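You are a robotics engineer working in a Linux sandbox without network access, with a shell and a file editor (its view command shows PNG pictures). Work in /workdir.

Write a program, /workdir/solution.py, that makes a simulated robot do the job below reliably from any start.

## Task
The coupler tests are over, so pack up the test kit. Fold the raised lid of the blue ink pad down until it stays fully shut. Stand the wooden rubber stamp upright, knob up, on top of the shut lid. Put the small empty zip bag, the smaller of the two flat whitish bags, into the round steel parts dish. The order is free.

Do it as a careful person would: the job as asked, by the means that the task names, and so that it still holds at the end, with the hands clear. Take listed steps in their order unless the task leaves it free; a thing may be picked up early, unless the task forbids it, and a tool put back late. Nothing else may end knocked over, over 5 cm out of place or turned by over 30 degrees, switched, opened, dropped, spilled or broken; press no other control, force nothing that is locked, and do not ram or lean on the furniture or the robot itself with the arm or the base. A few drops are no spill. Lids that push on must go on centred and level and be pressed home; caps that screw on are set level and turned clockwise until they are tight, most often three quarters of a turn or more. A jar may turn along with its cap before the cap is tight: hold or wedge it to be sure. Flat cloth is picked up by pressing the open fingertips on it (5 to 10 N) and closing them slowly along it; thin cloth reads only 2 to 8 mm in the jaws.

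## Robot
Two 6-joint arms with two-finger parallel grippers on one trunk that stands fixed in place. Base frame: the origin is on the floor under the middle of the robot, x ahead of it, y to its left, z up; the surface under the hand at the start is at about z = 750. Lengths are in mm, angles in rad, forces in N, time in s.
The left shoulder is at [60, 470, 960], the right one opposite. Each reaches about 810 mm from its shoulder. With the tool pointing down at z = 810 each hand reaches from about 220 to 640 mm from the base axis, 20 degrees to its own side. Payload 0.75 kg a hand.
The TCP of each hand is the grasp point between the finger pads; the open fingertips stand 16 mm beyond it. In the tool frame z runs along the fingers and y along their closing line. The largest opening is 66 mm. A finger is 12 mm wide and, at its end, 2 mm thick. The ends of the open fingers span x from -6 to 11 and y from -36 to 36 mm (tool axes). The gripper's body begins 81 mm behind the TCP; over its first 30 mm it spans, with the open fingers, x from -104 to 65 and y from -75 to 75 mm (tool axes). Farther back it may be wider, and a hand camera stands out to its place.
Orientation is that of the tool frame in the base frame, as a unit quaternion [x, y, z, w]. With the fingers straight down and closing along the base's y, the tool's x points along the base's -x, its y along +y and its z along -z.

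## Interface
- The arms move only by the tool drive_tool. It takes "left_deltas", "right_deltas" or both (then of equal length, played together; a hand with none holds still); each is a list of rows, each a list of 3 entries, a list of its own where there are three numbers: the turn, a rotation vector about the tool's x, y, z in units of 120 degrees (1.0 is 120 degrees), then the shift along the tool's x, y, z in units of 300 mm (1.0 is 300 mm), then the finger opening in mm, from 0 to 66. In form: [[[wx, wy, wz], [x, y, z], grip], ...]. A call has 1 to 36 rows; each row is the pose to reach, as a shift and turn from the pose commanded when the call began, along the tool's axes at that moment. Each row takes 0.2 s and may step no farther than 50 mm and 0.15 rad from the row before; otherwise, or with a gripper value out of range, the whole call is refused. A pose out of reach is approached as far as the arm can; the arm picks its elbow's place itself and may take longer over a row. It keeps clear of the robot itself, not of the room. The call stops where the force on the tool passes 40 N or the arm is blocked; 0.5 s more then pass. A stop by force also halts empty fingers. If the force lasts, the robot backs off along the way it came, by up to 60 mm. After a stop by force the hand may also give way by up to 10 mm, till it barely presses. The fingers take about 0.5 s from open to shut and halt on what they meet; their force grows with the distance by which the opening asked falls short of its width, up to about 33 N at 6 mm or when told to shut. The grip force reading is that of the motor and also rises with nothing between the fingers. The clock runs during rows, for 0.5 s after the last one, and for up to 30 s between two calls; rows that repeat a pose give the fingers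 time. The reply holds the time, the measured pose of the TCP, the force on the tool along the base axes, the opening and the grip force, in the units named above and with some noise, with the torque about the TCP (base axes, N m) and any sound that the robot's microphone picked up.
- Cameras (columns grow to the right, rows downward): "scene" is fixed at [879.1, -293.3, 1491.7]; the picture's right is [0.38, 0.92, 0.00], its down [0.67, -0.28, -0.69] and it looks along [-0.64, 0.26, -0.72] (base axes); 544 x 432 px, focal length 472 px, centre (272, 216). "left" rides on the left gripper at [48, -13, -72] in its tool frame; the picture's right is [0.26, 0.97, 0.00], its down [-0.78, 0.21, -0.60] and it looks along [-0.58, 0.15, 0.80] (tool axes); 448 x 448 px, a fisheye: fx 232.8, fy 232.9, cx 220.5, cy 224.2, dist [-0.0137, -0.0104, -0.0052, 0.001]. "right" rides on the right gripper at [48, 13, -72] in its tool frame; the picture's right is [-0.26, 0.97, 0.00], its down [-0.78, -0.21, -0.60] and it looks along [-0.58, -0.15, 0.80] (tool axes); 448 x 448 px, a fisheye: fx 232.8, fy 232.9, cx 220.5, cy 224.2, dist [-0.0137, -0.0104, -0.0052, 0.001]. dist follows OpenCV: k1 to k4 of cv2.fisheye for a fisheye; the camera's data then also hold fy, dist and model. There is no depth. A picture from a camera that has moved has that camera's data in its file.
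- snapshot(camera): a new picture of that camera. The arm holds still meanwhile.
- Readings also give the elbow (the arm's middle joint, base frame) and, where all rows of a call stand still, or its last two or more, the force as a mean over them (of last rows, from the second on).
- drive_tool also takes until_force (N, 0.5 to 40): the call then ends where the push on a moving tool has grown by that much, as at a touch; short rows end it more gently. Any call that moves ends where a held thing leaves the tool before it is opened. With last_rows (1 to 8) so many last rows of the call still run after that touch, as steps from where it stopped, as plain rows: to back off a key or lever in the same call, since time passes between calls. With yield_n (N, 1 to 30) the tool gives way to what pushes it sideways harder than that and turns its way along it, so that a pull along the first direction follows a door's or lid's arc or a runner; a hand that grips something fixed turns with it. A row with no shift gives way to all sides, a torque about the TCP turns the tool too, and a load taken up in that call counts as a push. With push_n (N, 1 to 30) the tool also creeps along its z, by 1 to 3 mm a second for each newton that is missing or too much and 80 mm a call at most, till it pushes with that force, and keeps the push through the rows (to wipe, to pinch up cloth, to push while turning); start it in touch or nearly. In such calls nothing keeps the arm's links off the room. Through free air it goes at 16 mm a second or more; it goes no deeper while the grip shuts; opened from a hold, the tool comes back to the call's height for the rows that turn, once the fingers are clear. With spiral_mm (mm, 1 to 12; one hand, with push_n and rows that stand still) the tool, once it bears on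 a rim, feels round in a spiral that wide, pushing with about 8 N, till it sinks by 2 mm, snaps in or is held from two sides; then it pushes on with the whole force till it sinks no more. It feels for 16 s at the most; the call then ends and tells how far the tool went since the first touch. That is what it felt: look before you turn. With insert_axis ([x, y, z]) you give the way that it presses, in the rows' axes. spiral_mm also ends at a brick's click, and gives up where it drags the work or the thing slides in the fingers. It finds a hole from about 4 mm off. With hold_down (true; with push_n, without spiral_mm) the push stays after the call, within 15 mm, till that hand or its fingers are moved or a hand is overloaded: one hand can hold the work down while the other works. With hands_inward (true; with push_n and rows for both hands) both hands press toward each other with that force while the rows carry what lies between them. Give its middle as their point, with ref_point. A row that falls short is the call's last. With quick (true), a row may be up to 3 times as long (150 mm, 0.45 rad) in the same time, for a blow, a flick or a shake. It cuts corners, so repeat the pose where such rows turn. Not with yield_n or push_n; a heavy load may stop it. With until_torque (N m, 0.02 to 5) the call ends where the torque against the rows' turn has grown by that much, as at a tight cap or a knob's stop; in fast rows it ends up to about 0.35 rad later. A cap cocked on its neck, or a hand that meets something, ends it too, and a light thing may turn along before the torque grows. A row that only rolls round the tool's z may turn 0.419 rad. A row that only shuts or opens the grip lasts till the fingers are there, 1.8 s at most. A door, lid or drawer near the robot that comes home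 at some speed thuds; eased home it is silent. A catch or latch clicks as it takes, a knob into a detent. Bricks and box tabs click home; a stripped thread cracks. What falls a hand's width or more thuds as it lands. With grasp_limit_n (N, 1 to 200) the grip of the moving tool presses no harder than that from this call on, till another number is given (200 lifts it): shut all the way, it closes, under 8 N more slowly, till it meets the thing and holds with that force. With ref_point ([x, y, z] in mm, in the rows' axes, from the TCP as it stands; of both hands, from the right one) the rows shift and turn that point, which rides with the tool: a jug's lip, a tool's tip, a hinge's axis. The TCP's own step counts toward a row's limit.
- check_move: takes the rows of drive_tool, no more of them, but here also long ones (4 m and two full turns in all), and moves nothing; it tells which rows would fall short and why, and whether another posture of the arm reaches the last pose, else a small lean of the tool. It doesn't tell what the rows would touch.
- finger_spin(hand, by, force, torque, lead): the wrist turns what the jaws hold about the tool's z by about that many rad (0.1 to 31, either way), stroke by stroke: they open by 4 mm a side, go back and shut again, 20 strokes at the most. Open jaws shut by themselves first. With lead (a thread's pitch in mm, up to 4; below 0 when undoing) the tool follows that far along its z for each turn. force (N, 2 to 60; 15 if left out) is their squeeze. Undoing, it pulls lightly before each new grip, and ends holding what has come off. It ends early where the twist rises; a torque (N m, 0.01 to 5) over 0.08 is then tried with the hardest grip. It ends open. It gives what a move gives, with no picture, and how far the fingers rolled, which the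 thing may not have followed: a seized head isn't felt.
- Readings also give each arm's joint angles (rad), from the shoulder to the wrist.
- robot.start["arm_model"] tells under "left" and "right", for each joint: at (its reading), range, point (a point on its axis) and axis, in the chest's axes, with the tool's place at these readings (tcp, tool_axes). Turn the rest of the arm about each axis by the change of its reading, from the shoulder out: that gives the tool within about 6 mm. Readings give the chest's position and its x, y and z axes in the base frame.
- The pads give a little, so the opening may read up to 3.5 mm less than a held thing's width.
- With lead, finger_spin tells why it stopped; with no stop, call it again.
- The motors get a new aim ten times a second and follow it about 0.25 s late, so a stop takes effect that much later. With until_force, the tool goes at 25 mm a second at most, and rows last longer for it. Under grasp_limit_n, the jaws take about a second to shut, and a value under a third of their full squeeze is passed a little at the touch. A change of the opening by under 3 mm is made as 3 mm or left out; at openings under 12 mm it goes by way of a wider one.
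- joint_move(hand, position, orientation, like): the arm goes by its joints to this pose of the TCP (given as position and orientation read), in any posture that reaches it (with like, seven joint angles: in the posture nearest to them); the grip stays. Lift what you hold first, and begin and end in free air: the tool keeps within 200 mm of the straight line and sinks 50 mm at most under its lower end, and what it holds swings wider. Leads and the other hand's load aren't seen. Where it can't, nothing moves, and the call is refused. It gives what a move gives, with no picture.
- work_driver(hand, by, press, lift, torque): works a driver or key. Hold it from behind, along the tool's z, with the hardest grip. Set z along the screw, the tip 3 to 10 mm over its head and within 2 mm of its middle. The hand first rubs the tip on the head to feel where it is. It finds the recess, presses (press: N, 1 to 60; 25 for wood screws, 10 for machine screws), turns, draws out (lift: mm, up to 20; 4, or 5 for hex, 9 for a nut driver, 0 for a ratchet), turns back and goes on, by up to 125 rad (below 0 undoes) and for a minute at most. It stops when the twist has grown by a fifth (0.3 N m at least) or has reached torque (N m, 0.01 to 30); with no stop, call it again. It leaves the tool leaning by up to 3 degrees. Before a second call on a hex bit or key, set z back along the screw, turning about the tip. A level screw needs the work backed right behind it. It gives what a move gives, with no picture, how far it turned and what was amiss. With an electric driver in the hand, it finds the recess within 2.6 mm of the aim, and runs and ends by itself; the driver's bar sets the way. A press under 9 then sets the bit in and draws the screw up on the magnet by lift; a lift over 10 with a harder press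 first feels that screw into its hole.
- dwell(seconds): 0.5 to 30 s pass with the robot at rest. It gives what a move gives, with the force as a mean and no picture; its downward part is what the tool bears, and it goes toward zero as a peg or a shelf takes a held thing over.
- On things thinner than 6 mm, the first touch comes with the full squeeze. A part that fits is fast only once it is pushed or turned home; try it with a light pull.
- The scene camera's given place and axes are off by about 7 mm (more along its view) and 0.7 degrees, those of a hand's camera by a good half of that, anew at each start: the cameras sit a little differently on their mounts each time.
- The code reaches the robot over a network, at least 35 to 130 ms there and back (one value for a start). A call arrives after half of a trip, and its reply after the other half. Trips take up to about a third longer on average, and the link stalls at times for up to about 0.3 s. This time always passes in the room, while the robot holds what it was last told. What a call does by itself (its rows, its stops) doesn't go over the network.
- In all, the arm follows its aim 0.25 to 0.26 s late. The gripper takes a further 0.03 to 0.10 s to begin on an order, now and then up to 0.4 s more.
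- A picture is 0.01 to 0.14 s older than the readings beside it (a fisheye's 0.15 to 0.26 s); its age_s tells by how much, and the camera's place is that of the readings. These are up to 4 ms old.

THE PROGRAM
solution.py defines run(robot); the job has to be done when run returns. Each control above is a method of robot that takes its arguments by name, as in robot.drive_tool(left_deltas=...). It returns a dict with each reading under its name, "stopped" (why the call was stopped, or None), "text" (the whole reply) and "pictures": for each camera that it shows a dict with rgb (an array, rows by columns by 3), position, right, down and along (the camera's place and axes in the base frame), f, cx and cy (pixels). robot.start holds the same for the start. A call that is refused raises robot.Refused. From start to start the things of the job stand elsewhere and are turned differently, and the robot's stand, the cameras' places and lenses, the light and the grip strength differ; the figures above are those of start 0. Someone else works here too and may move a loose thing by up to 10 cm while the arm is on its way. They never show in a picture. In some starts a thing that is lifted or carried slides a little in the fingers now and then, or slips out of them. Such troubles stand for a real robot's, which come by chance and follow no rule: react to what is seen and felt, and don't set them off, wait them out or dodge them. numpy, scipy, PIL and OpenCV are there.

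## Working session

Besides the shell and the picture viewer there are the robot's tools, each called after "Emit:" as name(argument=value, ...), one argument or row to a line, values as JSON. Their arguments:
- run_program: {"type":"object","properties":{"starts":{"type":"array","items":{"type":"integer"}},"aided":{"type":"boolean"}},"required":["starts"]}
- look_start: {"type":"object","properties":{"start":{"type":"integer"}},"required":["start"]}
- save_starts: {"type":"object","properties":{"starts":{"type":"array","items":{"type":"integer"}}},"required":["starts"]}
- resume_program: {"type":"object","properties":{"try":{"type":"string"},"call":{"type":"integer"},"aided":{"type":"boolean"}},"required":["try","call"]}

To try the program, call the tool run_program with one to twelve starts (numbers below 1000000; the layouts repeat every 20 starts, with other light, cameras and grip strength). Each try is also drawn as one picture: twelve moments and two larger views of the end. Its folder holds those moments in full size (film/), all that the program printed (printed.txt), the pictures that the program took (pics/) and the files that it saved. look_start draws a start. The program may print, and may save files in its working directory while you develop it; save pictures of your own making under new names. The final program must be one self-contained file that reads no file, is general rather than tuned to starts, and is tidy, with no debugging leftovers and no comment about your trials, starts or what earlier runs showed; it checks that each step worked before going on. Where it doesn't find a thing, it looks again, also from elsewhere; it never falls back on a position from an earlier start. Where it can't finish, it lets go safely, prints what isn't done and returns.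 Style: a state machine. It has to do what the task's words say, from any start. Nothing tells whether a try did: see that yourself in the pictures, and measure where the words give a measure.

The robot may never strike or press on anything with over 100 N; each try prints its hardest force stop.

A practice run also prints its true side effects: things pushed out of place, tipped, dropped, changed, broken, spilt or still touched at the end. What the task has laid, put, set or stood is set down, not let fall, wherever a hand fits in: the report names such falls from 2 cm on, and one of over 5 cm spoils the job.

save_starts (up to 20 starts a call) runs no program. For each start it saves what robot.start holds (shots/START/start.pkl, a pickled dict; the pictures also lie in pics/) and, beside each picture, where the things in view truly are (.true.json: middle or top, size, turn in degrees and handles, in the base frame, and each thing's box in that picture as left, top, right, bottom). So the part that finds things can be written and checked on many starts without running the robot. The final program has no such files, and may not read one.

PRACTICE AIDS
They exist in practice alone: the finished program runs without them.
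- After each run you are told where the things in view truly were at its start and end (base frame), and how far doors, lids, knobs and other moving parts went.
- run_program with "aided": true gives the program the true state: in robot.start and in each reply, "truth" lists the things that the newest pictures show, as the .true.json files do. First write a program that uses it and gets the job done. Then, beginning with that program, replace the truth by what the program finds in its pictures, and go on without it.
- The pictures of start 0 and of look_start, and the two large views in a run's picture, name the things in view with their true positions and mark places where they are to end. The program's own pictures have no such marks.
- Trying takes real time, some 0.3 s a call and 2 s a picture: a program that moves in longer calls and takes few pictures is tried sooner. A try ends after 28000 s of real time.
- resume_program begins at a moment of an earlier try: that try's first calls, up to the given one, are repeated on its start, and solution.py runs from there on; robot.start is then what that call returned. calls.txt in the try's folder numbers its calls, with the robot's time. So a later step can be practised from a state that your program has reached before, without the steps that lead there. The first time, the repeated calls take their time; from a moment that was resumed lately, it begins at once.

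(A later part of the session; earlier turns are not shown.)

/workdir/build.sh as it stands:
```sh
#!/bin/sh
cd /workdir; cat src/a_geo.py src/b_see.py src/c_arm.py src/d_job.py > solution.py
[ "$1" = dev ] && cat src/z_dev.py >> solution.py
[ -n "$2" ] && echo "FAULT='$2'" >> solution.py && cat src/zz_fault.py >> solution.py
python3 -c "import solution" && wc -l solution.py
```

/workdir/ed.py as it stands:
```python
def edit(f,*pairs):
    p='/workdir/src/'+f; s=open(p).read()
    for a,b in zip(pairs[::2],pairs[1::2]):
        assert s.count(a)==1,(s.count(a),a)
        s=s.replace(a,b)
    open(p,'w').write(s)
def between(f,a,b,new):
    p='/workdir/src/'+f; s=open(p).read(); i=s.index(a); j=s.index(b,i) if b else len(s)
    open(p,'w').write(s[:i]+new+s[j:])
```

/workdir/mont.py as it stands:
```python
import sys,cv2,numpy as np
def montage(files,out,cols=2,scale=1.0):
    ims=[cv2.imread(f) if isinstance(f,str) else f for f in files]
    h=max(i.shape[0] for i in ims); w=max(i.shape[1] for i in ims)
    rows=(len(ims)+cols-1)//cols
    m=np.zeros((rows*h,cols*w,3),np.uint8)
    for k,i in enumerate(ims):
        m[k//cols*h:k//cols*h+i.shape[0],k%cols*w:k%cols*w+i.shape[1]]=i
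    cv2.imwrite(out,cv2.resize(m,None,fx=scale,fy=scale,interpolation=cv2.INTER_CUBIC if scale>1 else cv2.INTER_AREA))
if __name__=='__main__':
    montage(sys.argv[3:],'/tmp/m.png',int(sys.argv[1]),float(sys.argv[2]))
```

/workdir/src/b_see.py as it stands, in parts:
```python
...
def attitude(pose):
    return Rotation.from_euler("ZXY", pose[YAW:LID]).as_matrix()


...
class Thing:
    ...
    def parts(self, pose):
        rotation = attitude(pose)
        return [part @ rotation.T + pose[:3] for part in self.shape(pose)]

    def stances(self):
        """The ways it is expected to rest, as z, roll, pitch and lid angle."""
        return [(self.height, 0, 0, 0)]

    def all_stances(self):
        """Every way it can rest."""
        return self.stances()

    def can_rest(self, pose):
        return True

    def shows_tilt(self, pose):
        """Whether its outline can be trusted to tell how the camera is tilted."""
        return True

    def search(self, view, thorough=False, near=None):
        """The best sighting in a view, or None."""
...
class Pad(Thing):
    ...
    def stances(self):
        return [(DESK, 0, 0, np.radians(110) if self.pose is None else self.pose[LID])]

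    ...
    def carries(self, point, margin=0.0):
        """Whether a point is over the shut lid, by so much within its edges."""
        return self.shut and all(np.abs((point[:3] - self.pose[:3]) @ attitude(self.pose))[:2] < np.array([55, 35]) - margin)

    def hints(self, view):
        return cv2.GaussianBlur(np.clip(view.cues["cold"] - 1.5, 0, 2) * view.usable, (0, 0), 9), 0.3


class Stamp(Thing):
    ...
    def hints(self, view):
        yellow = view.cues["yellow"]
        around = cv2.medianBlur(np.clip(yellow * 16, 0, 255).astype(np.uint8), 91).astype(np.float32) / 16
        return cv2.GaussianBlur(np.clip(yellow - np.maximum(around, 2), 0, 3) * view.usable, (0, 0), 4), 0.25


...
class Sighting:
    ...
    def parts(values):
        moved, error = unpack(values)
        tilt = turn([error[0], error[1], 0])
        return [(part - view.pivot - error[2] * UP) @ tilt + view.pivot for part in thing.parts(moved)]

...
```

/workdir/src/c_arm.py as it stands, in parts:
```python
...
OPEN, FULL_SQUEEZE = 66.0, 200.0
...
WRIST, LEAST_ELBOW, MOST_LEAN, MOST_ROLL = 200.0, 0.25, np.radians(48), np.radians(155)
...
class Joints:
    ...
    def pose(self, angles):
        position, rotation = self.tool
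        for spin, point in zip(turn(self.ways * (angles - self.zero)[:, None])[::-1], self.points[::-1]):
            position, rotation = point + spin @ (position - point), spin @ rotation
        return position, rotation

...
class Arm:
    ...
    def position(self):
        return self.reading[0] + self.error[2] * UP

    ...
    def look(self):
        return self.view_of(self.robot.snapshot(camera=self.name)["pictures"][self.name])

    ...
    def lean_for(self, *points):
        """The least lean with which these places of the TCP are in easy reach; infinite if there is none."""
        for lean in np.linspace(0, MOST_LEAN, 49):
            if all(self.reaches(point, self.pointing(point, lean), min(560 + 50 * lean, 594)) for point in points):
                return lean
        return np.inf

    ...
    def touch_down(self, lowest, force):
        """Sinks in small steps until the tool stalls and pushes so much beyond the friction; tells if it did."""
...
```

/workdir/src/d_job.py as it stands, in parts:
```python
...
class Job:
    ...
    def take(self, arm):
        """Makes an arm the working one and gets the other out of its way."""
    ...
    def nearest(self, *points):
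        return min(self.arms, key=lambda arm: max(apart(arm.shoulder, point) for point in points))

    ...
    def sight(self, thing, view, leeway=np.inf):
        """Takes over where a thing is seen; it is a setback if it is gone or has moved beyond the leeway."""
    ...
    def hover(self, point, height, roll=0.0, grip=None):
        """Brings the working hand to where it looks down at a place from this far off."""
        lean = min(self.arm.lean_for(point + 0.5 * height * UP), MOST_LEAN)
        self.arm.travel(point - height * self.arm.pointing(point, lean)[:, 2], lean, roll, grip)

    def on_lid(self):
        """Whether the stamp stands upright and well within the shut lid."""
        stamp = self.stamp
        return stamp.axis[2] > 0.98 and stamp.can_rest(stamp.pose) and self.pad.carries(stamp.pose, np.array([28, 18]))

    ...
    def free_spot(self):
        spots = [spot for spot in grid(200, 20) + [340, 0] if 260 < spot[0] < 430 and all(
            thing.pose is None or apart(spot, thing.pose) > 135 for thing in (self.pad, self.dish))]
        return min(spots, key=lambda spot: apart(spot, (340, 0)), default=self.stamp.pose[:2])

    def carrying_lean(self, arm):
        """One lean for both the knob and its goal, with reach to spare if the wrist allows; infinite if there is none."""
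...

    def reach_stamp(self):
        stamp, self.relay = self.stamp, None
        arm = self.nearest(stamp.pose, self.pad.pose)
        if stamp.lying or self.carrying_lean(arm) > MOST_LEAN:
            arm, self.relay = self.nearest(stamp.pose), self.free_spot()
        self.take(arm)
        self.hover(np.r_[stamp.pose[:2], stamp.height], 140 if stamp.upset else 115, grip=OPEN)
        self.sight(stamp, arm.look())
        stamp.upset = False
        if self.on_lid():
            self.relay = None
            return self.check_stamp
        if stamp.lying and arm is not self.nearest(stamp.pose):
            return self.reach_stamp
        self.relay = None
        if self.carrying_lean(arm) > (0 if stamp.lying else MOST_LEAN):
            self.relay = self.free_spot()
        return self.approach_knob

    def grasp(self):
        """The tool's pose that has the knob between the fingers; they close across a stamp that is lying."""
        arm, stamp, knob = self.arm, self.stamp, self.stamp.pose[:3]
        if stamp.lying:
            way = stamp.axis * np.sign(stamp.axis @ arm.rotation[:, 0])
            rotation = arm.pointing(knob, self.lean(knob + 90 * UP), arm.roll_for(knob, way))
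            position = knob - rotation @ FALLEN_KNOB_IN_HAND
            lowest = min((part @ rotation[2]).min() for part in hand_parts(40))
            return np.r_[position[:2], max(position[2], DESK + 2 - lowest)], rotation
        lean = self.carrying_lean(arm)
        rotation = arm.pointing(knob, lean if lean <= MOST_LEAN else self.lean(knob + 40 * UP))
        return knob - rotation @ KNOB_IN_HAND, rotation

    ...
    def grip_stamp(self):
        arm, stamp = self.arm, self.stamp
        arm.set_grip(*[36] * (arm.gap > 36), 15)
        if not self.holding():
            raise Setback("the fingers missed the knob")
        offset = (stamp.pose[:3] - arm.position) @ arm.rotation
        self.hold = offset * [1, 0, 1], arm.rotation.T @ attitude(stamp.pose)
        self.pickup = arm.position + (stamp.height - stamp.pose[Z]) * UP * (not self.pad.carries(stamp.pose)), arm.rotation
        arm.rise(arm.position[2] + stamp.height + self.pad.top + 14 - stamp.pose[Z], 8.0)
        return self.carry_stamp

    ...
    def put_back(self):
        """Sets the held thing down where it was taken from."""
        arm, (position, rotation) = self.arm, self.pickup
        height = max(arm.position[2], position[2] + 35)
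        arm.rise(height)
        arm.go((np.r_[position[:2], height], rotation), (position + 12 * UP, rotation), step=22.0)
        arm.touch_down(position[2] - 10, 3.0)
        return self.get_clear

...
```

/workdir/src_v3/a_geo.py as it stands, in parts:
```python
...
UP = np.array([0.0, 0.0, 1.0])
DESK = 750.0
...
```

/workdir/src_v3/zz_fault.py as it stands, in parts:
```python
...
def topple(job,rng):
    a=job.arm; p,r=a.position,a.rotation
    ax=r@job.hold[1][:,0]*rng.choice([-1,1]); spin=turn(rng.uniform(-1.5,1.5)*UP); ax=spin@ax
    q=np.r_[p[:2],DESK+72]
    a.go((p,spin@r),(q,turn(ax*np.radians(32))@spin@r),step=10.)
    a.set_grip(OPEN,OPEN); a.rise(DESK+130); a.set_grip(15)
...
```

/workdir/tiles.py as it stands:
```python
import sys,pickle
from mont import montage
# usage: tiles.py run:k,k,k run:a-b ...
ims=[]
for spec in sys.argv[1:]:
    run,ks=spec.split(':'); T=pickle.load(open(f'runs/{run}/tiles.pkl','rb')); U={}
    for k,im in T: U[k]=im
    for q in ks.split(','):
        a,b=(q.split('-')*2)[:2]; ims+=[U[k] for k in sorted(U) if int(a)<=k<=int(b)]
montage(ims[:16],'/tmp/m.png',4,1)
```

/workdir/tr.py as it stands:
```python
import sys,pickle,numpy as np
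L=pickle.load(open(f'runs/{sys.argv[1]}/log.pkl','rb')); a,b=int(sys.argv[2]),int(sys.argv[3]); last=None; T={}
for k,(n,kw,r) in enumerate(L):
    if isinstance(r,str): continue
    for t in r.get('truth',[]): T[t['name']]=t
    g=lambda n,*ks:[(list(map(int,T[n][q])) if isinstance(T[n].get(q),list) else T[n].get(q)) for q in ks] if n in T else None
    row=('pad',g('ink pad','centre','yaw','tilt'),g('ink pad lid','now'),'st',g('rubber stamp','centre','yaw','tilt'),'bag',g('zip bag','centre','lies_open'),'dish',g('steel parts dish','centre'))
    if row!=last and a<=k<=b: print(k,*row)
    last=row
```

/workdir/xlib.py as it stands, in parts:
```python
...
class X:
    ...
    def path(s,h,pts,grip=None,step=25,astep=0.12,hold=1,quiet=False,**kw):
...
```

```bash
cd /workdir && cat > /tmp/e2.py <<'E'
import sys; sys.path.insert(0,'/workdir')
from ed import *
between('b_see.py','''    def stances(self):
        return [stance for''','''    def hints(self, view):
        yellow''','''    def stances(self):
        return [stance for stance in self.all_stances() if self.upset or (stance[0] < self.height) == self.lying]

    def all_stances(self):
        ways = [(self.foot, 0, 0)] + [(self.knob, roll, 0) for roll in (90, -90)] + [(self.knob, 0, pitch) for pitch in (108, -108)]
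        return [(DESK + rise + z, np.radians(roll), np.radians(pitch), 0)
                for rise in [0] + [self.pad.top] * self.pad.shut for z, roll, pitch in ways]

    def shows_tilt(self, pose):
        return attitude(pose)[2, 2] > 0.7

    def can_rest(self, pose):
        block = self.parts(pose)[0]
        return self.pad.carries(block.mean(0)) == (block[:, 2].min() > DESK + self.pad.top - 2)

''')
between('d_job.py','    def reach_stamp(self):','    def grasp(self):','''    def reach_stamp(self):
        stamp, self.relay = self.stamp, None
        arm = self.nearest(stamp.pose, self.pad.pose)
        if stamp.lying or self.carrying_lean(arm) > MOST_LEAN:
            arm = self.nearest(stamp.pose)
        self.take(arm)
        self.hover(np.r_[stamp.pose[:2], stamp.height], 140 if stamp.upset else 115, grip=OPEN)
        self.sight(stamp, arm.look())
        stamp.upset = False
        if self.on_lid():
            return self.check_stamp
        if stamp.lying and arm.lean_for(stamp.pose[:3]) > self.nearest(stamp.pose).lean_for(stamp.pose[:3]) + 0.1:
            return self.reach_stamp
        if self.carrying_lean(arm) > (0 if stamp.lying else MOST_LEAN):
            self.relay = self.free_spot()
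        return self.approach_knob

''')
edit('d_job.py','max(position[2], DESK + 2 - lowest)','max(position[2], knob[2] - stamp.knob + 2 - lowest)',
'''        self.pickup = arm.position + (stamp.height - stamp.pose[Z]) * UP * (not self.pad.carries(stamp.pose)), arm.rotation
''','''        self.pickup = arm.position, arm.rotation
''',
'''        arm.touch_down(position[2] - 10, 3.0)
        return self.get_clear''','''        arm.touch_down(position[2] - 20, 3.0)
        return self.get_clear''')
E
python3 /tmp/e2.py && sed -i 's/np.radians(32))@spin/np.radians(38))@spin/' src/zz_fault.py && ./build.sh dev topple
```

```text
1525 solution.py
```

Emit:
run_program(
  starts=[35,36,37],
  aided=true,
)

```text
start 35: the program ran to its end; ended at 305 s after 164 calls; force stops 0; side effects: none; picture: runs/024_start35/film.png
truly, at the start (base frame, mm): ink pad lid middle [270.0, 29.0, 790.0], turned to 110.5 degrees (shut 0.0, open 178.0); rubber stamp middle [262.0, -6.0, 788.0], turned 88.0 degrees; ink pad middle [273.0, 84.0, 757.0], turned 177.0 degrees; zip bag middle [563.0, -152.0, 754.0], its own corners [[536.0, -129.0, 753.0], [544.0, -181.0, 754.0], [589.0, -174.0, 754.0], [582.0, -123.0, 753.0]], 100% lying open; dish top [272.0, -278.0, 764.0], turned -167.0 degrees; tweezers middle [453.0, 184.0, 757.0], turned -58.0 degrees; tweezers leg middle [455.0, 189.0, 757.0], turned to -0.0 degrees (shut 0.0, open 5.0); sprue offcut middle [261.0, -268.0, 765.0], turned -132.0 degrees; black height gauge middle [479.0, -89.0, 763.0], turned -154.0 degrees; steel parts dish middle [272.0, -278.0, 771.0], turned -167.0 degrees; sprue offcut middle [284.0, -287.0, 765.0], turned -147.0 degrees; scratched height gauge middle [495.0, -31.0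, 759.0], turned 180.0 degrees; studded height gauge middle [516.0, -66.0, 759.0], turned -82.0 degrees; grey height gauge middle [536.0, -24.0, 760.0], turned -53.0 degrees; blister pack middle [593.0, 69.0, 756.0], turned -96.0 degrees; brown height gauge middle [570.0, -21.0, 761.0], turned 0.0 degrees
truly, at the end (base frame, mm): ink pad lid middle [273.0, 96.0, 766.0], turned to -0.0 degrees (shut 0.0, open 178.0); rubber stamp middle [271.0, 99.0, 806.0], turned 22.0 degrees; ink pad middle [273.0, 96.0, 757.0], turned 175.0 degrees; zip bag middle [258.0, -284.0, 772.0], its own corners [[244.0, -264.0, 764.0], [243.0, -308.0, 777.0], [275.0, -286.0, 765.0], [271.0, -267.0, 786.0]], 50% lying open; dish top [272.0, -278.0, 764.0], turned -167.0 degrees; model shunter middle [460.0, -585.0, 794.0], turned -90.0 degrees; sprue offcut middle [284.0, -287.0, 765.0], turned -147.0 degrees; steel parts dish middle [272.0, -278.0, 771.0], turned -167.0 degrees; sprue offcut middle [261.0, -268.0, 765.0], turned -131.0 degrees; small screwdriver middle [490.0, 505.0, 754.0], turned 28.0 degrees; speed knob middle [571.0, -612.0, 818.0], turned to 0.0 degrees (shut 0.0, open 270.0); leaflet bag middle [530.0, -320.0, 753.0], its own corners [[490.0, -279.0, 753.0], [486.0, -356.0, 753.0], [569.0, -362.0, 753.0], [574.0, -284.0, 753.0]], 100% lying open; cross screwdriver middle [570.0, 360.0, 765.0], turned -4.0 degrees; tweezers middle [453.0, 184.0, 757.0], turned -58.0 degrees; art brush middle [580.0, 430.0, 755.0], turned 7.0 degrees; open wagon middle [460.0, -770.0, 785.0], turned -90.0 degrees
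truly, parts that move: ink pad lid turns from 0 (shut) to 178 (open) degrees: 110.5 at the start, -0 to 110.5 on the way, -0 at the end; tweezers leg turns from 0 (shut) to 5 (open) degrees: -0 at the start, -0 to -0 on the way, -0 at the end; speed knob turns from 0 (shut) to 270 (open) degrees: 0 at the start, 0 to 0 on the way, 0 at the end; keyboard second alt key slides from 0 (shut) to 4 (open) mm: -0 at the start, -0 to -0 on the way, -0 at the end; keyboard space key slides from 0 (shut) to 4 (open) mm: -0 at the start, -0 to -0 on the way, -0 at the end; model shunter axle turns from 0 (shut) to 360 (open) degrees: 0 at the start, 0 to 0 on the way, 0 at the end
carry_stamp: injected
approach_knob: the rubber stamp is not in sight
Done.

start 36: the program ran to its end; ended at 348 s after 183 calls; force stops 1, the hardest at 40 N; side effects: none; picture: runs/024_start36/film.png
truly, at the start (base frame, mm): ink pad lid middle [381.0, 50.0, 790.0], turned to 110.5 degrees (shut 0.0, open 178.0); rubber stamp middle [358.0, -90.0, 788.0], turned -101.0 degrees; ink pad middle [360.0, 101.0, 757.0], turned -158.0 degrees; zip bag middle [663.0, -152.0, 754.0], its own corners [[636.0, -129.0, 753.0], [644.0, -181.0, 754.0], [689.0, -174.0, 754.0], [682.0, -122.0, 753.0]], 100% lying open; dish top [305.0, -301.0, 764.0], turned -18.0 degrees; sprue offcut middle [299.0, -286.0, 765.0], turned 2.0 degrees; steel parts dish middle [305.0, -301.0, 771.0], turned -18.0 degrees; sprue offcut middle [309.0, -315.0, 765.0], turned 17.0 degrees; tweezers middle [553.0, 184.0, 757.0], turned -58.0 degrees; black height gauge middle [579.0, -88.0, 763.0], turned -154.0 degrees; tweezers leg middle [555.0, 189.0, 757.0], turned to -0.0 degrees (shut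 0.0, open 5.0); trip pin coupler middle [602.0, -83.0, 756.0], turned 93.0 degrees; scratched height gauge middle [595.0, -31.0, 759.0], turned 180.0 degrees; studded height gauge middle [616.0, -66.0, 759.0], turned -82.0 degrees; centring spring middle [622.0, -46.0, 754.0], turned 14.0 degrees; grey height gauge middle [636.0, -24.0, 760.0], turned -53.0 degrees
truly, at the end (base frame, mm): ink pad lid middle [360.0, 101.0, 766.0], turned to -0.0 degrees (shut 0.0, open 178.0); rubber stamp middle [355.0, 101.0, 806.0], turned -66.0 degrees; ink pad middle [360.0, 101.0, 757.0], turned -158.0 degrees; zip bag middle [282.0, -308.0, 768.0], its own corners [[261.0, -286.0, 765.0], [264.0, -336.0, 765.0], [308.0, -322.0, 764.0], [298.0, -285.0, 767.0]], 83% lying open; dish top [305.0, -301.0, 764.0], turned -18.0 degrees; sprue offcut middle [312.0, -321.0, 765.0], turned 33.0 degrees; steel parts dish middle [305.0, -301.0, 771.0], turned -18.0 degrees; sprue offcut middle [299.0, -286.0, 765.0], turned 2.0 degrees; model shunter middle [560.0, -585.0, 794.0], turned -90.0 degrees
truly, parts that move: ink pad lid turns from 0 (shut) to 178 (open) degrees: 110.5 at the start, -0 to 110.5 on the way, -0 at the end; tweezers leg turns from 0 (shut) to 5 (open) degrees: -0 at the start, -0 to -0 on the way, -0 at the end; scale tare button slides from 0 (shut) to 2 (open) mm: -0 at the start, -0 to -0 on the way, -0 at the end; keyboard second alt key slides from 0 (shut) to 4 (open) mm: -0 at the start, -0 to -0 on the way, -0 at the end; keyboard space key slides from 0 (shut) to 4 (open) mm: -0 at the start, -0 to -0 on the way, -0 at the end; model shunter axle turns from 0 (shut) to 360 (open) degrees: 0 at the start, 0 to 0 on the way, 0 at the end; model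 shunter axle turns from 0 (shut) to 360 (open) degrees: 0 at the start, 0 to 0 on the way, 0 at the end; model shunter axle turns from 0 (shut) to 360 (open) degrees: 0 at the start, 0 to 0 on the way, 0 at the end
carry_stamp: the left arm was stopped: stopped in row 3 (left hand): the force on the tool passed its limit at 40 N (the readings are from after the stop); the commanded pose is now the measured one
approach_knob: the rubber stamp is not in sight
Done.

start 37: the program ran to its end; ended at 381 s after 242 calls; force stops 0; side effects: rubber stamp tipped; picture: runs/024_start37/film.png
truly, at the start (base frame, mm): ink pad lid middle [379.0, 48.0, 790.0], turned to 110.5 degrees (shut 0.0, open 178.0); rubber stamp middle [433.0, -118.0, 788.0], turned -68.0 degrees; ink pad middle [434.0, 52.0, 757.0], turned 94.0 degrees; zip bag middle [663.0, -152.0, 754.0], its own corners [[636.0, -129.0, 753.0], [644.0, -181.0, 754.0], [689.0, -174.0, 754.0], [682.0, -122.0, 753.0]], 100% lying open; dish top [311.0, -325.0, 764.0], turned -31.0 degrees; sprue offcut middle [309.0, -310.0, 765.0], turned -11.0 degrees; sprue offcut middle [312.0, -339.0, 765.0], turned 4.0 degrees; steel parts dish middle [311.0, -325.0, 771.0], turned -31.0 degrees; leaflet bag middle [630.0, -320.0, 753.0], its own corners [[591.0, -278.0, 753.0], [586.0, -356.0, 753.0], [669.0, -362.0, 753.0], [674.0, -284.0, 753.0]], 100% lying open; tweezers middle [553.0, 184.0, 757.0], turned -58.0 degrees; tweezers leg middle [555.0, 189.0, 757.0], turned to -0.0 degrees (shut 0.0, open 5.0); black height gauge middle [579.0, -88.0, 763.0], turned -154.0 degrees; model shunter middle [560.0, -585.0, 794.0], turned -90.0 degrees; scratched height gauge middle [595.0,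 -31.0, 759.0], turned 180.0 degrees; studded height gauge middle [616.0, -66.0, 759.0], turned -82.0 degrees; coupler box middle [633.0, 4.0, 754.0], turned -132.0 degrees
truly, at the end (base frame, mm): ink pad lid middle [439.0, 49.0, 766.0], turned to -0.0 degrees (shut 0.0, open 178.0); rubber stamp middle [444.0, -79.0, 764.0], turned -64.0 degrees; ink pad middle [439.0, 49.0, 757.0], turned 94.0 degrees; zip bag middle [304.0, -331.0, 769.0], its own corners [[287.0, -312.0, 764.0], [289.0, -359.0, 767.0], [325.0, -342.0, 767.0], [320.0, -308.0, 773.0]], 70% lying open; dish top [311.0, -325.0, 764.0], turned -31.0 degrees; steel parts dish middle [311.0, -325.0, 771.0], turned -31.0 degrees; model shunter middle [560.0, -585.0, 794.0], turned -90.0 degrees
truly, parts that move: ink pad lid turns from 0 (shut) to 178 (open) degrees: 110.5 at the start, -0 to 110.5 on the way, -0 at the end; tweezers leg turns from 0 (shut) to 5 (open) degrees: -0 at the start, -0 to -0 on the way, -0 at the end; model shunter axle turns from 0 (shut) to 360 (open) degrees: 0 at the start, 0 to 0 on the way, 0 at the end; model shunter axle turns from 0 (shut) to 360 (open) degrees: 0 at the start, 0 to 0 on the way, 0 at the end
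carry_stamp: injected
set_stamp: the stamp meets nothing to stand on
set_stamp: the stamp meets nothing to stand on
set_stamp: the stamp meets nothing to stand on
set_stamp: the stamp meets nothing to stand on
set_stamp: the stamp meets nothing to stand on
set_stamp: the stamp meets nothing to stand on
Not done: the stamp does not stand on the shut lid
```

```bash
cd /workdir && cat > sh.sh <<'E'
#!/bin/sh
# sh.sh RUN from to : compact trace
awk -v a=$2 -v b=$3 '$1>=a && $1<=b' runs/$1/out.txt | grep -v ' miss ' | cut -c1-${4:-150}
E
chmod +x sh.sh; grep -n "fault" runs/024_start3*/out.txt; ./sh.sh 024_start37 56 105; python3 tr.py 024_start37 56 105 | cut -c1-140
```

```text
runs/024_start35/out.txt:107:48 ** fault carry_stamp
runs/024_start36/out.txt:114:52 ** fault carry_stamp
runs/024_start37/out.txt:117:55 ** fault carry_stamp
56     r 14 [ 438.1 -114.4  820.4] gap 22.1 F [-19.2 -13.3   1.6]
57     r 3 [ 438.1 -114.5  820.3] gap 65.9 F [4.3 3.8 0.2]
58     r 3 [ 438.1 -114.6  820.2] gap 65.9 F [3.7 3.2 0. ]
59     r 7 [ 436.7 -113.4  875.6] gap 65.9 F [-1.3 -1.1 -8.9]
60     r 3 [ 436.9 -113.   876.7] gap 14.9 F [ 4.5  3.4 -7.4]
60 == recover right
60 == get_clear right
61     r 3 [ 437.  -112.9  877.2] gap 21.9 F [ 8.6  6.2 -6.2]
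62     r 3 [ 437.  -112.8  877.9] gap 31.9 F [11.3  7.7 -4.7]
63     r 3 [ 437.1 -112.7  878.4] gap 43.7 F [11.7  8.  -4.9]
64     r 5 [ 436.6 -111.8  909.6] gap 43.7 F [-1.  -1.3 -9.3]
64 == choose right
64 == search right
64 == reach_stamp right
65     r 11 [ 436.7 -113.3  951. ] gap 65.9 F [ 4.1  3.5 -6.9]
66  > rubber stamp search 0.84 [471.3 -58.3 764.5] [130.1  90.    0.    0. ] err [0.  0.  1.6]
66  > rubber stamp refind 0.84 [471.3 -58.3 764.5] [130.1  90.    0.    0. ] err [0.  0.  1.6]
66 == approach_knob right
67     r 12 [467.1 -60.8 821. ] gap 65.9 F [3.8 3.9 5.6]
68  > rubber stamp search none
68  > rubber stamp refind 0.46 [468.5 -59.2 764.5] [129.2  90.    0.    0. ] err [-0.1  0.1  1.5]
69     r 10 [470.7 -55.7 771.4] gap 47.8 F [-19.8 -18.6   6.2]
70     r 4 [471.2 -55.7 771.3] gap 47.5 F [ 1.7  5.2 11.5]
71     r 4 [471.2 -55.7 771.2] gap 47.5 F [10.5 14.3 15.8]
72     r 4 [470.9 -56.  771.4] gap 47.2 F [-11.3  -6.3  11.4]
73  > rubber stamp search none
73  > rubber stamp refind 0.5 [464.7 -61.  764.5] [130.5  90.    0.    0. ] err [-0.1  0.1 -4.2]
74     r 4 [470.5 -56.2 771.2] gap 47.2 F [ 4.3  7.8 12.1]
75     r 4 [469.1 -57.5 771.1] gap 47.5 F [14.5 16.9 12.6]
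76     r 3 [467.9 -58.9 770.7] gap 47.5 F [20.1 22.  15. ]
77     r 4 [466.8 -59.6 770.7] gap 47.5 F [-5.  -4.1 14.8]
77 == right_stamp right
78     r 3 [469.2 -62.1 770.6] gap 39.7 F [-8.  -7.9 15.7]
79     r 3 [472.4 -65.8 770.6] gap 29.4 F [-6.5 -9.1 15.2]
80     r 3 [472.4 -65.8 770.6] gap 29.4 F [-3.8 -6.3 15.4]
81     r 20 [463.4 -75.9 805.9] gap 26.7 F [-1.5 -1.  -9.4]
82     r 3 [463.9 -75.6 806.8] gap 26.7 F [-0.3  0.4 -9.3]
82 == grip_stamp right
83     r 3 [464.4 -75.5 807.5] gap 25.7 F [ 3.2  3.6 -8.6]
84     r 8 [455.9 -85.  823.5] gap 25.7 F [-1.9 -1.1 -9.5]
84 == carry_stamp right
85     r 6 [447.6 -93.8 826. ] gap 25.7 F [-4.3 -3.2 -8. ]
86     r 12 [318.4 -31.6 839.3] gap 25.7 F [11.5 17.8 -4.8]
87  > held 0.24 [315.9 -34.9 831.8] [123.6  16.3   5.7   0. ] moved [-0.7 -1.2 -0.4] [-20.4  12.2   5.3]
87 == set_stamp right
88     r 7 [319.3 -34.8 807.9] gap 25.4 F [3.1 2.7 7. ]
89     r 7 [319.8 -17.8 826. ] gap 25.4 F [ 0.7  0.  -8.3]
90     r 4 [321.6 -18.5 831.2] gap 25.4 F [ 1.   2.8 -9.8]
91  > held 0.08 [320.8 -20.7 821.6] [165.3   6.7  12.3   0. ] moved [ 0.7 -0.6 -2.4] [21.2  6.7 12.3]
92     r 5 [322.9 -20.  826.2] gap 25.4 F [-0.5 -1.5  4.7]
93     r 3 [322.9 -19.7 824.6] gap 25.4 F [-1.3 -2.   5.2]
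94     r 3 [323.4 -19.  823.5] gap 25.4 F [1.7 3.3 5.9]
95     r 3 [323.4 -19.  821.3] gap 25.4 F [1.9 3.6 6.2]
96     r 3 [323.3 -19.5 817.7] gap 25.4 F [-0.9 -1.4  5.5]
97     r 3 [323.  -19.7 816. ] gap 25.4 F [-1.6 -3.   5. ]
98     r 3 [323.  -19.4 814.3] gap 25.4 F [-0.8 -1.3  5. ]
99     r 3 [323.5 -19.  813.8] gap 25.4 F [2.  3.6 5.7]
100     r 3 [323.4 -19.3 811.1] gap 25.4 F [-0.1  0.1  6. ]
101     r 3 [323.6 -18.6 810.5] gap 25.4 F [0.6 1.1 7. ]
102     r 3 [324.  -18.  809.9] gap 25.4 F [1.6 1.6 7.4]
102 !! the stamp meets nothing to stand on
102 == recover right
102 == carry_stamp right
103     r 6 [323.7 -18.  830.3] gap 25.4 F [ -0.4  -1.7 -10.4]
104     r 4 [319.6 -16.3 845.4] gap 25.4 F [ 0.4 -0.8 -9.8]
105  > held 0.0 [318.2 -17.8 838.2] [144.8  -0.3   0.    0. ] moved [0. 0. 0.] [0. 0. 0.]
105 == set_stamp right
56 pad [[439, 49, 757], 94.0, 0] [-0.0] st [[420, -120, 806], -79.0, 40] bag [[663, -152, 754], 1.0] dish [[311, -325, 771]]
57 pad [[439, 49, 757], 94.0, 0] [-0.0] st [[447, -76, 764], -49.0, 90] bag [[663, -152, 754], 1.0] dish [[311, -325, 771]]
79 pad [[439, 49, 757], 94.0, 0] [-0.0] st [[449, -80, 764], -56.0, 90] bag [[663, -152, 754], 1.0] dish [[311, -325, 771]]
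81 pad [[439, 49, 757], 94.0, 0] [-0.0] st [[442, -85, 784], -64.0, 52] bag [[663, -152, 754], 1.0] dish [[311, -325, 771]]
82 pad [[439, 49, 757], 94.0, 0] [-0.0] st [[443, -85, 785], -64.0, 52] bag [[663, -152, 754], 1.0] dish [[311, -325, 771]]
83 pad [[439, 49, 757], 94.0, 0] [-0.0] st [[443, -85, 786], -65.0, 51] bag [[663, -152, 754], 1.0] dish [[311, -325, 771]]
84 pad [[439, 49, 757], 94.0, 0] [-0.0] st [[434, -95, 803], -66.0, 55] bag [[663, -152, 754], 1.0] dish [[311, -325, 771]]
85 pad [[439, 49, 757], 94.0, 0] [-0.0] st [[424, -104, 807], -67.0, 59] bag [[663, -152, 754], 1.0] dish [[311, -325, 771]]
86 pad [[439, 49, 757], 94.0, 0] [-0.0] st [[302, -42, 814], -50.0, 44] bag [[663, -152, 754], 1.0] dish [[311, -325, 771]]
88 pad [[439, 49, 757], 94.0, 0] [-0.0] st [[301, -47, 786], -51.0, 52] bag [[663, -152, 754], 1.0] dish [[311, -325, 771]]
89 pad [[439, 49, 757], 94.0, 0] [-0.0] st [[302, -29, 803], -49.0, 49] bag [[663, -152, 754], 1.0] dish [[311, -325, 771]]
90 pad [[439, 49, 757], 94.0, 0] [-0.0] st [[304, -29, 808], -50.0, 49] bag [[663, -152, 754], 1.0] dish [[311, -325, 771]]
92 pad [[439, 49, 757], 94.0, 0] [-0.0] st [[305, -31, 803], -50.0, 49] bag [[663, -152, 754], 1.0] dish [[311, -325, 771]]
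93 pad [[439, 49, 757], 94.0, 0] [-0.0] st [[305, -31, 801], -50.0, 49] bag [[663, -152, 754], 1.0] dish [[311, -325, 771]]
94 pad [[439, 49, 757], 94.0, 0] [-0.0] st [[306, -30, 800], -50.0, 49] bag [[663, -152, 754], 1.0] dish [[311, -325, 771]]
95 pad [[439, 49, 757], 94.0, 0] [-0.0] st [[306, -30, 798], -50.0, 48] bag [[663, -152, 754], 1.0] dish [[311, -325, 771]]
96 pad [[439, 49, 757], 94.0, 0] [-0.0] st [[305, -31, 794], -50.0, 49] bag [[663, -152, 754], 1.0] dish [[311, -325, 771]]
97 pad [[439, 49, 757], 94.0, 0] [-0.0] st [[305, -31, 792], -50.0, 49] bag [[663, -152, 754], 1.0] dish [[311, -325, 771]]
98 pad [[439, 49, 757], 94.0, 0] [-0.0] st [[305, -31, 791], -50.0, 49] bag [[663, -152, 754], 1.0] dish [[311, -325, 771]]
99 pad [[439, 49, 757], 94.0, 0] [-0.0] st [[306, -30, 790], -50.0, 49] bag [[663, -152, 754], 1.0] dish [[311, -325, 771]]
100 pad [[439, 49, 757], 94.0, 0] [-0.0] st [[305, -30, 788], -50.0, 49] bag [[663, -152, 754], 1.0] dish [[311, -325, 771]]
101 pad [[439, 49, 757], 94.0, 0] [-0.0] st [[306, -30, 787], -50.0, 49] bag [[663, -152, 754], 1.0] dish [[311, -325, 771]]
102 pad [[439, 49, 757], 94.0, 0] [-0.0] st [[306, -29, 787], -50.0, 50] bag [[663, -152, 754], 1.0] dish [[311, -325, 771]]
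103 pad [[439, 49, 757], 94.0, 0] [-0.0] st [[306, -29, 807], -50.0, 50] bag [[663, -152, 754], 1.0] dish [[311, -325, 771]]
104 pad [[439, 49, 757], 94.0, 0] [-0.0] st [[302, -28, 822], -49.0, 50] bag [[663, -152, 754], 1.0] dish [[311, -325, 771]]
```

```bash
cd /workdir && python3 tiles.py 024_start37:66,68,73,87,91 024_start35:56-90 024_start36:56-100; grep -n " > rubber\| > held\|==\|!!" runs/024_start35/out.txt | awk -F: '$2+0>=48 && $2+0<135' | cut -d: -f2- | cut -c1-150;  grep -n " > rubber\| > held\|==\|!!" runs/024_start36/out.txt | awk -F: '$2+0>=52 && $2+0<150' | cut -d: -f2- | cut -c1-150
```

```text
53 == recover left
53 == get_clear left
57 == choose left
57 == search left
57 == reach_stamp left
59  > rubber stamp search 0.6 [273.  -21.  764.5] [17.9 90.   0.   0. ] err [-0.1 -0.   4.8]
59  > rubber stamp refind 0.6 [273.  -21.  764.5] [17.9 90.   0.   0. ] err [-0.1 -0.   4.8]
59 == approach_knob left
61  > rubber stamp search 0.55 [273.6 -14.7 764.5] [17.8 90.   0.   0. ] err [ 0.1  0.  -5. ]
61  > rubber stamp refind 0.55 [273.6 -14.7 764.5] [17.8 90.   0.   0. ] err [ 0.1  0.  -5. ]
63  > rubber stamp search none
63  > rubber stamp refind none
63 !! the rubber stamp is not in sight
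63 == recover left
63 == get_clear left
64 == choose left
64 == search left
64 == reach_stamp left
67  > rubber stamp refind 0.77 [270.2 -17.9 764.5] [18. 90.  0.  0.] err [ 0.   0.  -2.3]
67 == approach_knob right
69  > rubber stamp refind 0.83 [272.1 -18.8 764.5] [17.4 90.   0.   0. ] err [-0.   0.1  1.1]
71  > rubber stamp refind 0.78 [272.9 -19.4 764.5] [17. 90.  0.  0.] err [-0.1 -0.2  0.4]
71 == right_stamp right
76 == grip_stamp right
78 == carry_stamp right
80  > held 0.65 [360.3 -36.  856.3] [ 4.4  3.7 -2.4  0. ] moved [ 0.3  1.9 -1.6] [-2.6  3.5 -2.4]
80 == set_stamp right
82  > held 0.7 [361.  -37.7 820.8] [ 3.7 -1.  -0.5  0. ] moved [-0.2  1.3 -0.4] [ 0.1 -1.3 -0.3]
92 == choose right
92 == search right
92 == reach_stamp right
95  > rubber stamp refind 0.92 [350.4 -40.4 814. ] [4.1 0.  0.  0. ] err [-0.6  2.5 -2.2]
95 == approach_knob right
97  > rubber stamp refind 0.8 [355.3 -41.3 814. ] [5.1 0.  0.  0. ] err [-1.1 -0.4  3. ]
99  > rubber stamp refind 0.81 [357.9 -39.  814. ] [5.1 0.  0.  0. ] err [ 0.5 -0.3 -0.2]
100 == grip_stamp right
103 == carry_stamp right
105  > held 0.92 [274.   77.4 858.9] [16.2  1.4  0.7  0. ] moved [-1.  -0.  -0.3] [-2.7  1.3  0.8]
105 == set_stamp right
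107  > held 0.9 [272.8  96.6 842.5] [17.5  0.5  0.4  0. ] moved [ 0.3 -0.   0.1] [-0.   0.5  0.3]
119 == check_stamp right
120  > rubber stamp search 0.71 [270.5  95.4 832. ] [17.6  0.   0.   0. ] err [-1.8 -1.9 -1.7]
120  > rubber stamp refind 0.71 [270.5  95.3 832. ] [17.8  0.   0.   0. ] err [-1.8 -1.9 -1.8]
120 == choose right
120 == search right
123 == reach_bag right
131 == pinch_bag right
56 == recover left
56 == get_clear left
60 == choose left
60 == search left
60 == reach_stamp left
62  > rubber stamp search 0.76 [402.4 -69.1 764.5] [97.8 90.   0.   0. ] err [-0.  -0.1  6. ]
62  > rubber stamp refind 0.76 [402.4 -69.1 764.5] [97.8 90.   0.   0. ] err [-0.  -0.1  6. ]
62 == reach_stamp left
65  > rubber stamp search 0.66 [390.7 -75.1 764.5] [  6.9   0.  108.    0. ] err [-0.1  0.3 -0.1]
65  > rubber stamp refind 0.66 [390.7 -75.1 764.5] [  6.9   0.  108.    0. ] err [-0.1  0.3 -0.1]
65 == approach_knob right
67  > rubber stamp search none
67  > rubber stamp refind none
67 !! the rubber stamp is not in sight
67 == recover right
67 == get_clear right
68 == choose right
68 == search right
68 == reach_stamp right
70  > rubber stamp search 0.6 [388.  -75.4 764.5] [96.6 90.   0.   0. ] err [-0.   0.2 -4.6]
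70  > rubber stamp refind 0.6 [388.  -75.4 764.5] [96.6 90.   0.   0. ] err [-0.   0.2 -4.6]
70 == approach_knob right
72  > rubber stamp search 0.6 [394.1 -74.9 764.5] [96.6 90.   0.   0. ] err [-0.1  0.2 -3.2]
72  > rubber stamp refind 0.6 [394.1 -74.8 764.5] [96.6 90.   0.   0. ] err [-0.1  0.2 -3.2]
75  > rubber stamp search 0.62 [396.5 -74.6 764.5] [95.8 90.   0.   0. ] err [-0.2  0.4 -1.7]
75  > rubber stamp refind 0.62 [396.5 -74.6 764.5] [95.8 90.   0.   0. ] err [-0.2  0.5 -1.7]
76 == right_stamp right
81 == grip_stamp right
83 == carry_stamp right
85  > held 0.69 [340.8 -38.9 834.8] [106.4   1.3  11.6   0. ] moved [-0.6  0.9 -4.2] [ 3.1  1.3 11.1]
85 == set_stamp right
87  > held 0.84 [340.9 -41.5 822.9] [107.   -0.6  -0.8   0. ] moved [-0.3 -1.1  0.2] [ 0.5 -0.4 -1.2]
98 == choose right
98 == search right
98 == reach_stamp right
102  > rubber stamp refind 0.86 [340.4 -32.2 814. ] [109.   0.   0.   0.] err [ 0.3  0.4 -2. ]
102 == approach_knob left
104  > rubber stamp refind 0.94 [339.6 -32.8 814. ] [109.4   0.    0.    0. ] err [-0.1  0.3 -2.4]
106  > rubber stamp refind 0.87 [339.  -32.7 814. ] [109.4   0.    0.    0. ] err [ 0.4  0.5 -1.4]
106 == grip_stamp left
109 == carry_stamp left
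111  > held 0.93 [356.4  91.4 850.9] [117.4   2.2  -0.3   0. ] moved [ 0.1 -0.9 -0.4] [-0.6  2.2  0.2]
111 == set_stamp left
113  > held 0.84 [357.6  98.3 836.7] [120.6  -2.6  -3.7   0. ] moved [ 0.4 -3.2 -1.8] [ 2.4 -2.7 -3.4]
124 == check_stamp left
125  > rubber stamp refind 0.96 [355.1 100.9 832. ] [117.1   0.    0.    0. ] err [ 0.6 -0.8 -0.4]
125 == choose left
125 == search left
125 == reach_bag left
134 == pinch_bag right
```

View /tmp/m.png

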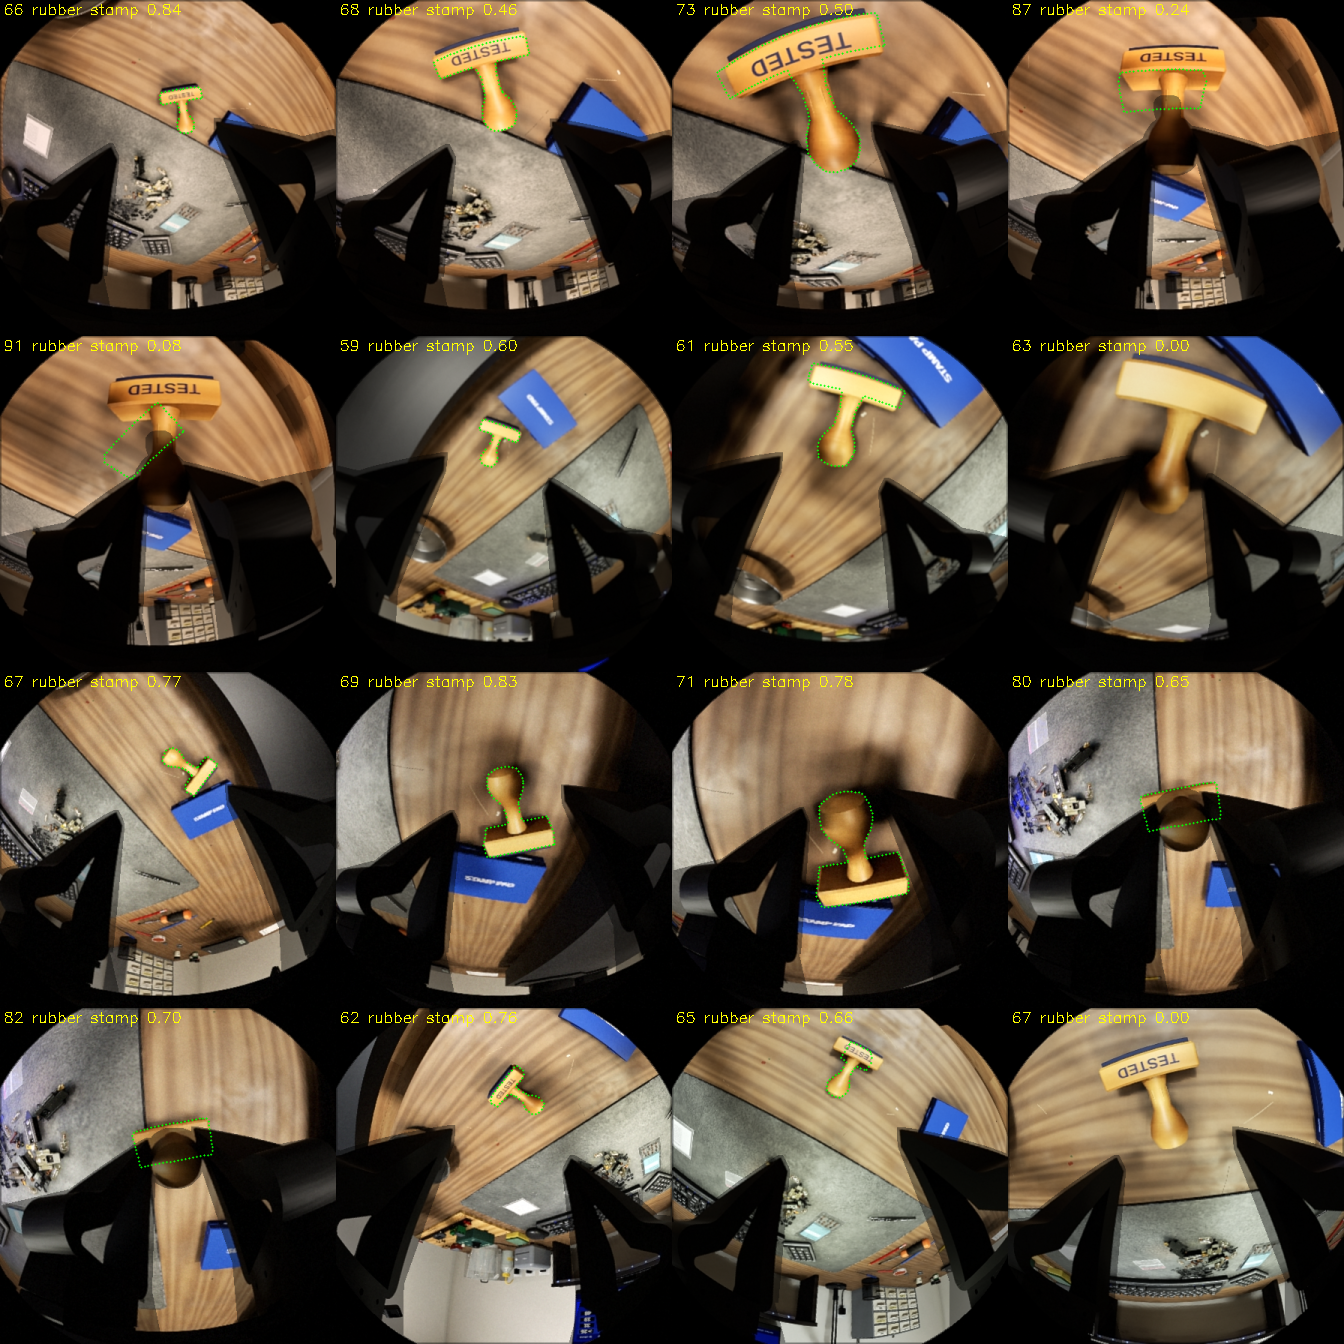

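```bash
cd /workdir && cat t31.py | head -30; cat rp.py | head -30; cat vis.py | head -40
```

```text
import pickle,glob,sys,numpy as np
from scipy.spatial.transform import Rotation as R
np.set_printoptions(suppress=True,precision=1,linewidth=200)
for d in sys.argv[1:]:
    L=pickle.load(open(f'runs/{d}/log.pkl','rb')); print(d)
    for k,(n,kw,r) in enumerate(L):
        if isinstance(r,str) or 'truth' not in r or n!='drive_tool': continue
        h=list(kw)[0][:-7]
        for t in r['truth']:
            if t['name']=='rubber stamp':
                rel=(np.array(t['centre'])-r[h+'_position'])@R.from_quat(r[h+'_orientation']).as_matrix()
                g=r[h+'_finger_gap']
                if np.linalg.norm(rel)<60 and g<37: print(k,rel,t['centre'],t['tilt'],'gap',g,r[h+'_gripper_force'],np.array(r[h+'_position']),r.get(h+'_mean force',[0,0,0])[2])
exec(open('vis.py').read())
def getlog(run): return pickle.load(open(f'runs/{run}/log.pkl','rb'))
def shots(run):
    """yield k,hand,view,reading,truth for hand pictures"""
    L=getlog(run); rd=L[0][2]; off={}; T={}
    for h in('left','right'):
        p=np.array(rd[h+'_position']); R=Rotation.from_quat(rd[h+'_orientation']).as_matrix()
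        off[h]=mount_offset(View(rd['pictures'][h]),p,R,rd[h+'_finger_gap'])
    for k,(n,kw,r) in enumerate(L):
        if isinstance(r,str): continue
        for t in r.get('truth',[]): T[t['name']]=t
        if n=='drive_tool': rd=r
        if n=='snapshot' and kw['camera']!='scene':
            h=kw['camera']; pic=r['pictures'][h]
            if rd[h+'_finger_gap']>32 and off[h][1]<.85:
                o=mount_offset(View(pic),np.array(rd[h+'_position']),Rotation.from_quat(rd[h+'_orientation']).as_matrix(),rd[h+'_finger_gap'])
                if o[1]>off[h][1]: off[h]=o
            yield k,h,handview(pic,rd,h,off[h][0]),rd,dict(T)
import glob,pickle,time,sys
for f in sorted(glob.glob('/workdir/src/[a-y]_*.py')): exec(compile(open(f).read(),f,'exec'))
from dev import load,crop
from mont import montage
np.set_printoptions(suppress=True,precision=1,linewidth=170)
def handview(pic,rd,h,off=None):
    v=View(pic); R=Rotation.from_quat(rd[h+'_orientation']).as_matrix(); p=np.array(rd[h+'_position']); gap=rd[h+'_finger_gap']
    if off is None: off,sc=mount_offset(v,p,R,gap)
    v.eye=v.eye+R@off; v.pivot=p; v.doubt=np.diag([.05,.05,6])**2; v.off=off
    v.hide([finger(q,s,gap)@R.T+p for q in (FINGER_BLADE,FINGER_ROOT) for s in(-1,1)])
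    return v
def overlay(v,th,s,im=None,sc=1,col=(0,255,0)):
    if im is None: im=cv2.resize((v.rgb[...,::-1]*(0.6+0.4*v.usable[...,None])).astype(np.uint8),None,fx=sc,fy=sc,interpolation=cv2.INTER_CUBIC)
    if s is None: return im
    tilt=turn([s.error[0],s.error[1],0]); ps=[(p-v.pivot-s.error[2]*UP)@tilt+v.pivot for p in th.parts(s.pose)]
    i,j,w=silhouette(ps,v,3); V=np.vstack(ps)
    for p in v.pixels(V[i]+w*(V[j]-V[i])): cv2.circle(im,tuple(int(a) for a in (p+.5)*sc),1 if sc>1 else 0,col,-1)
    return im
```

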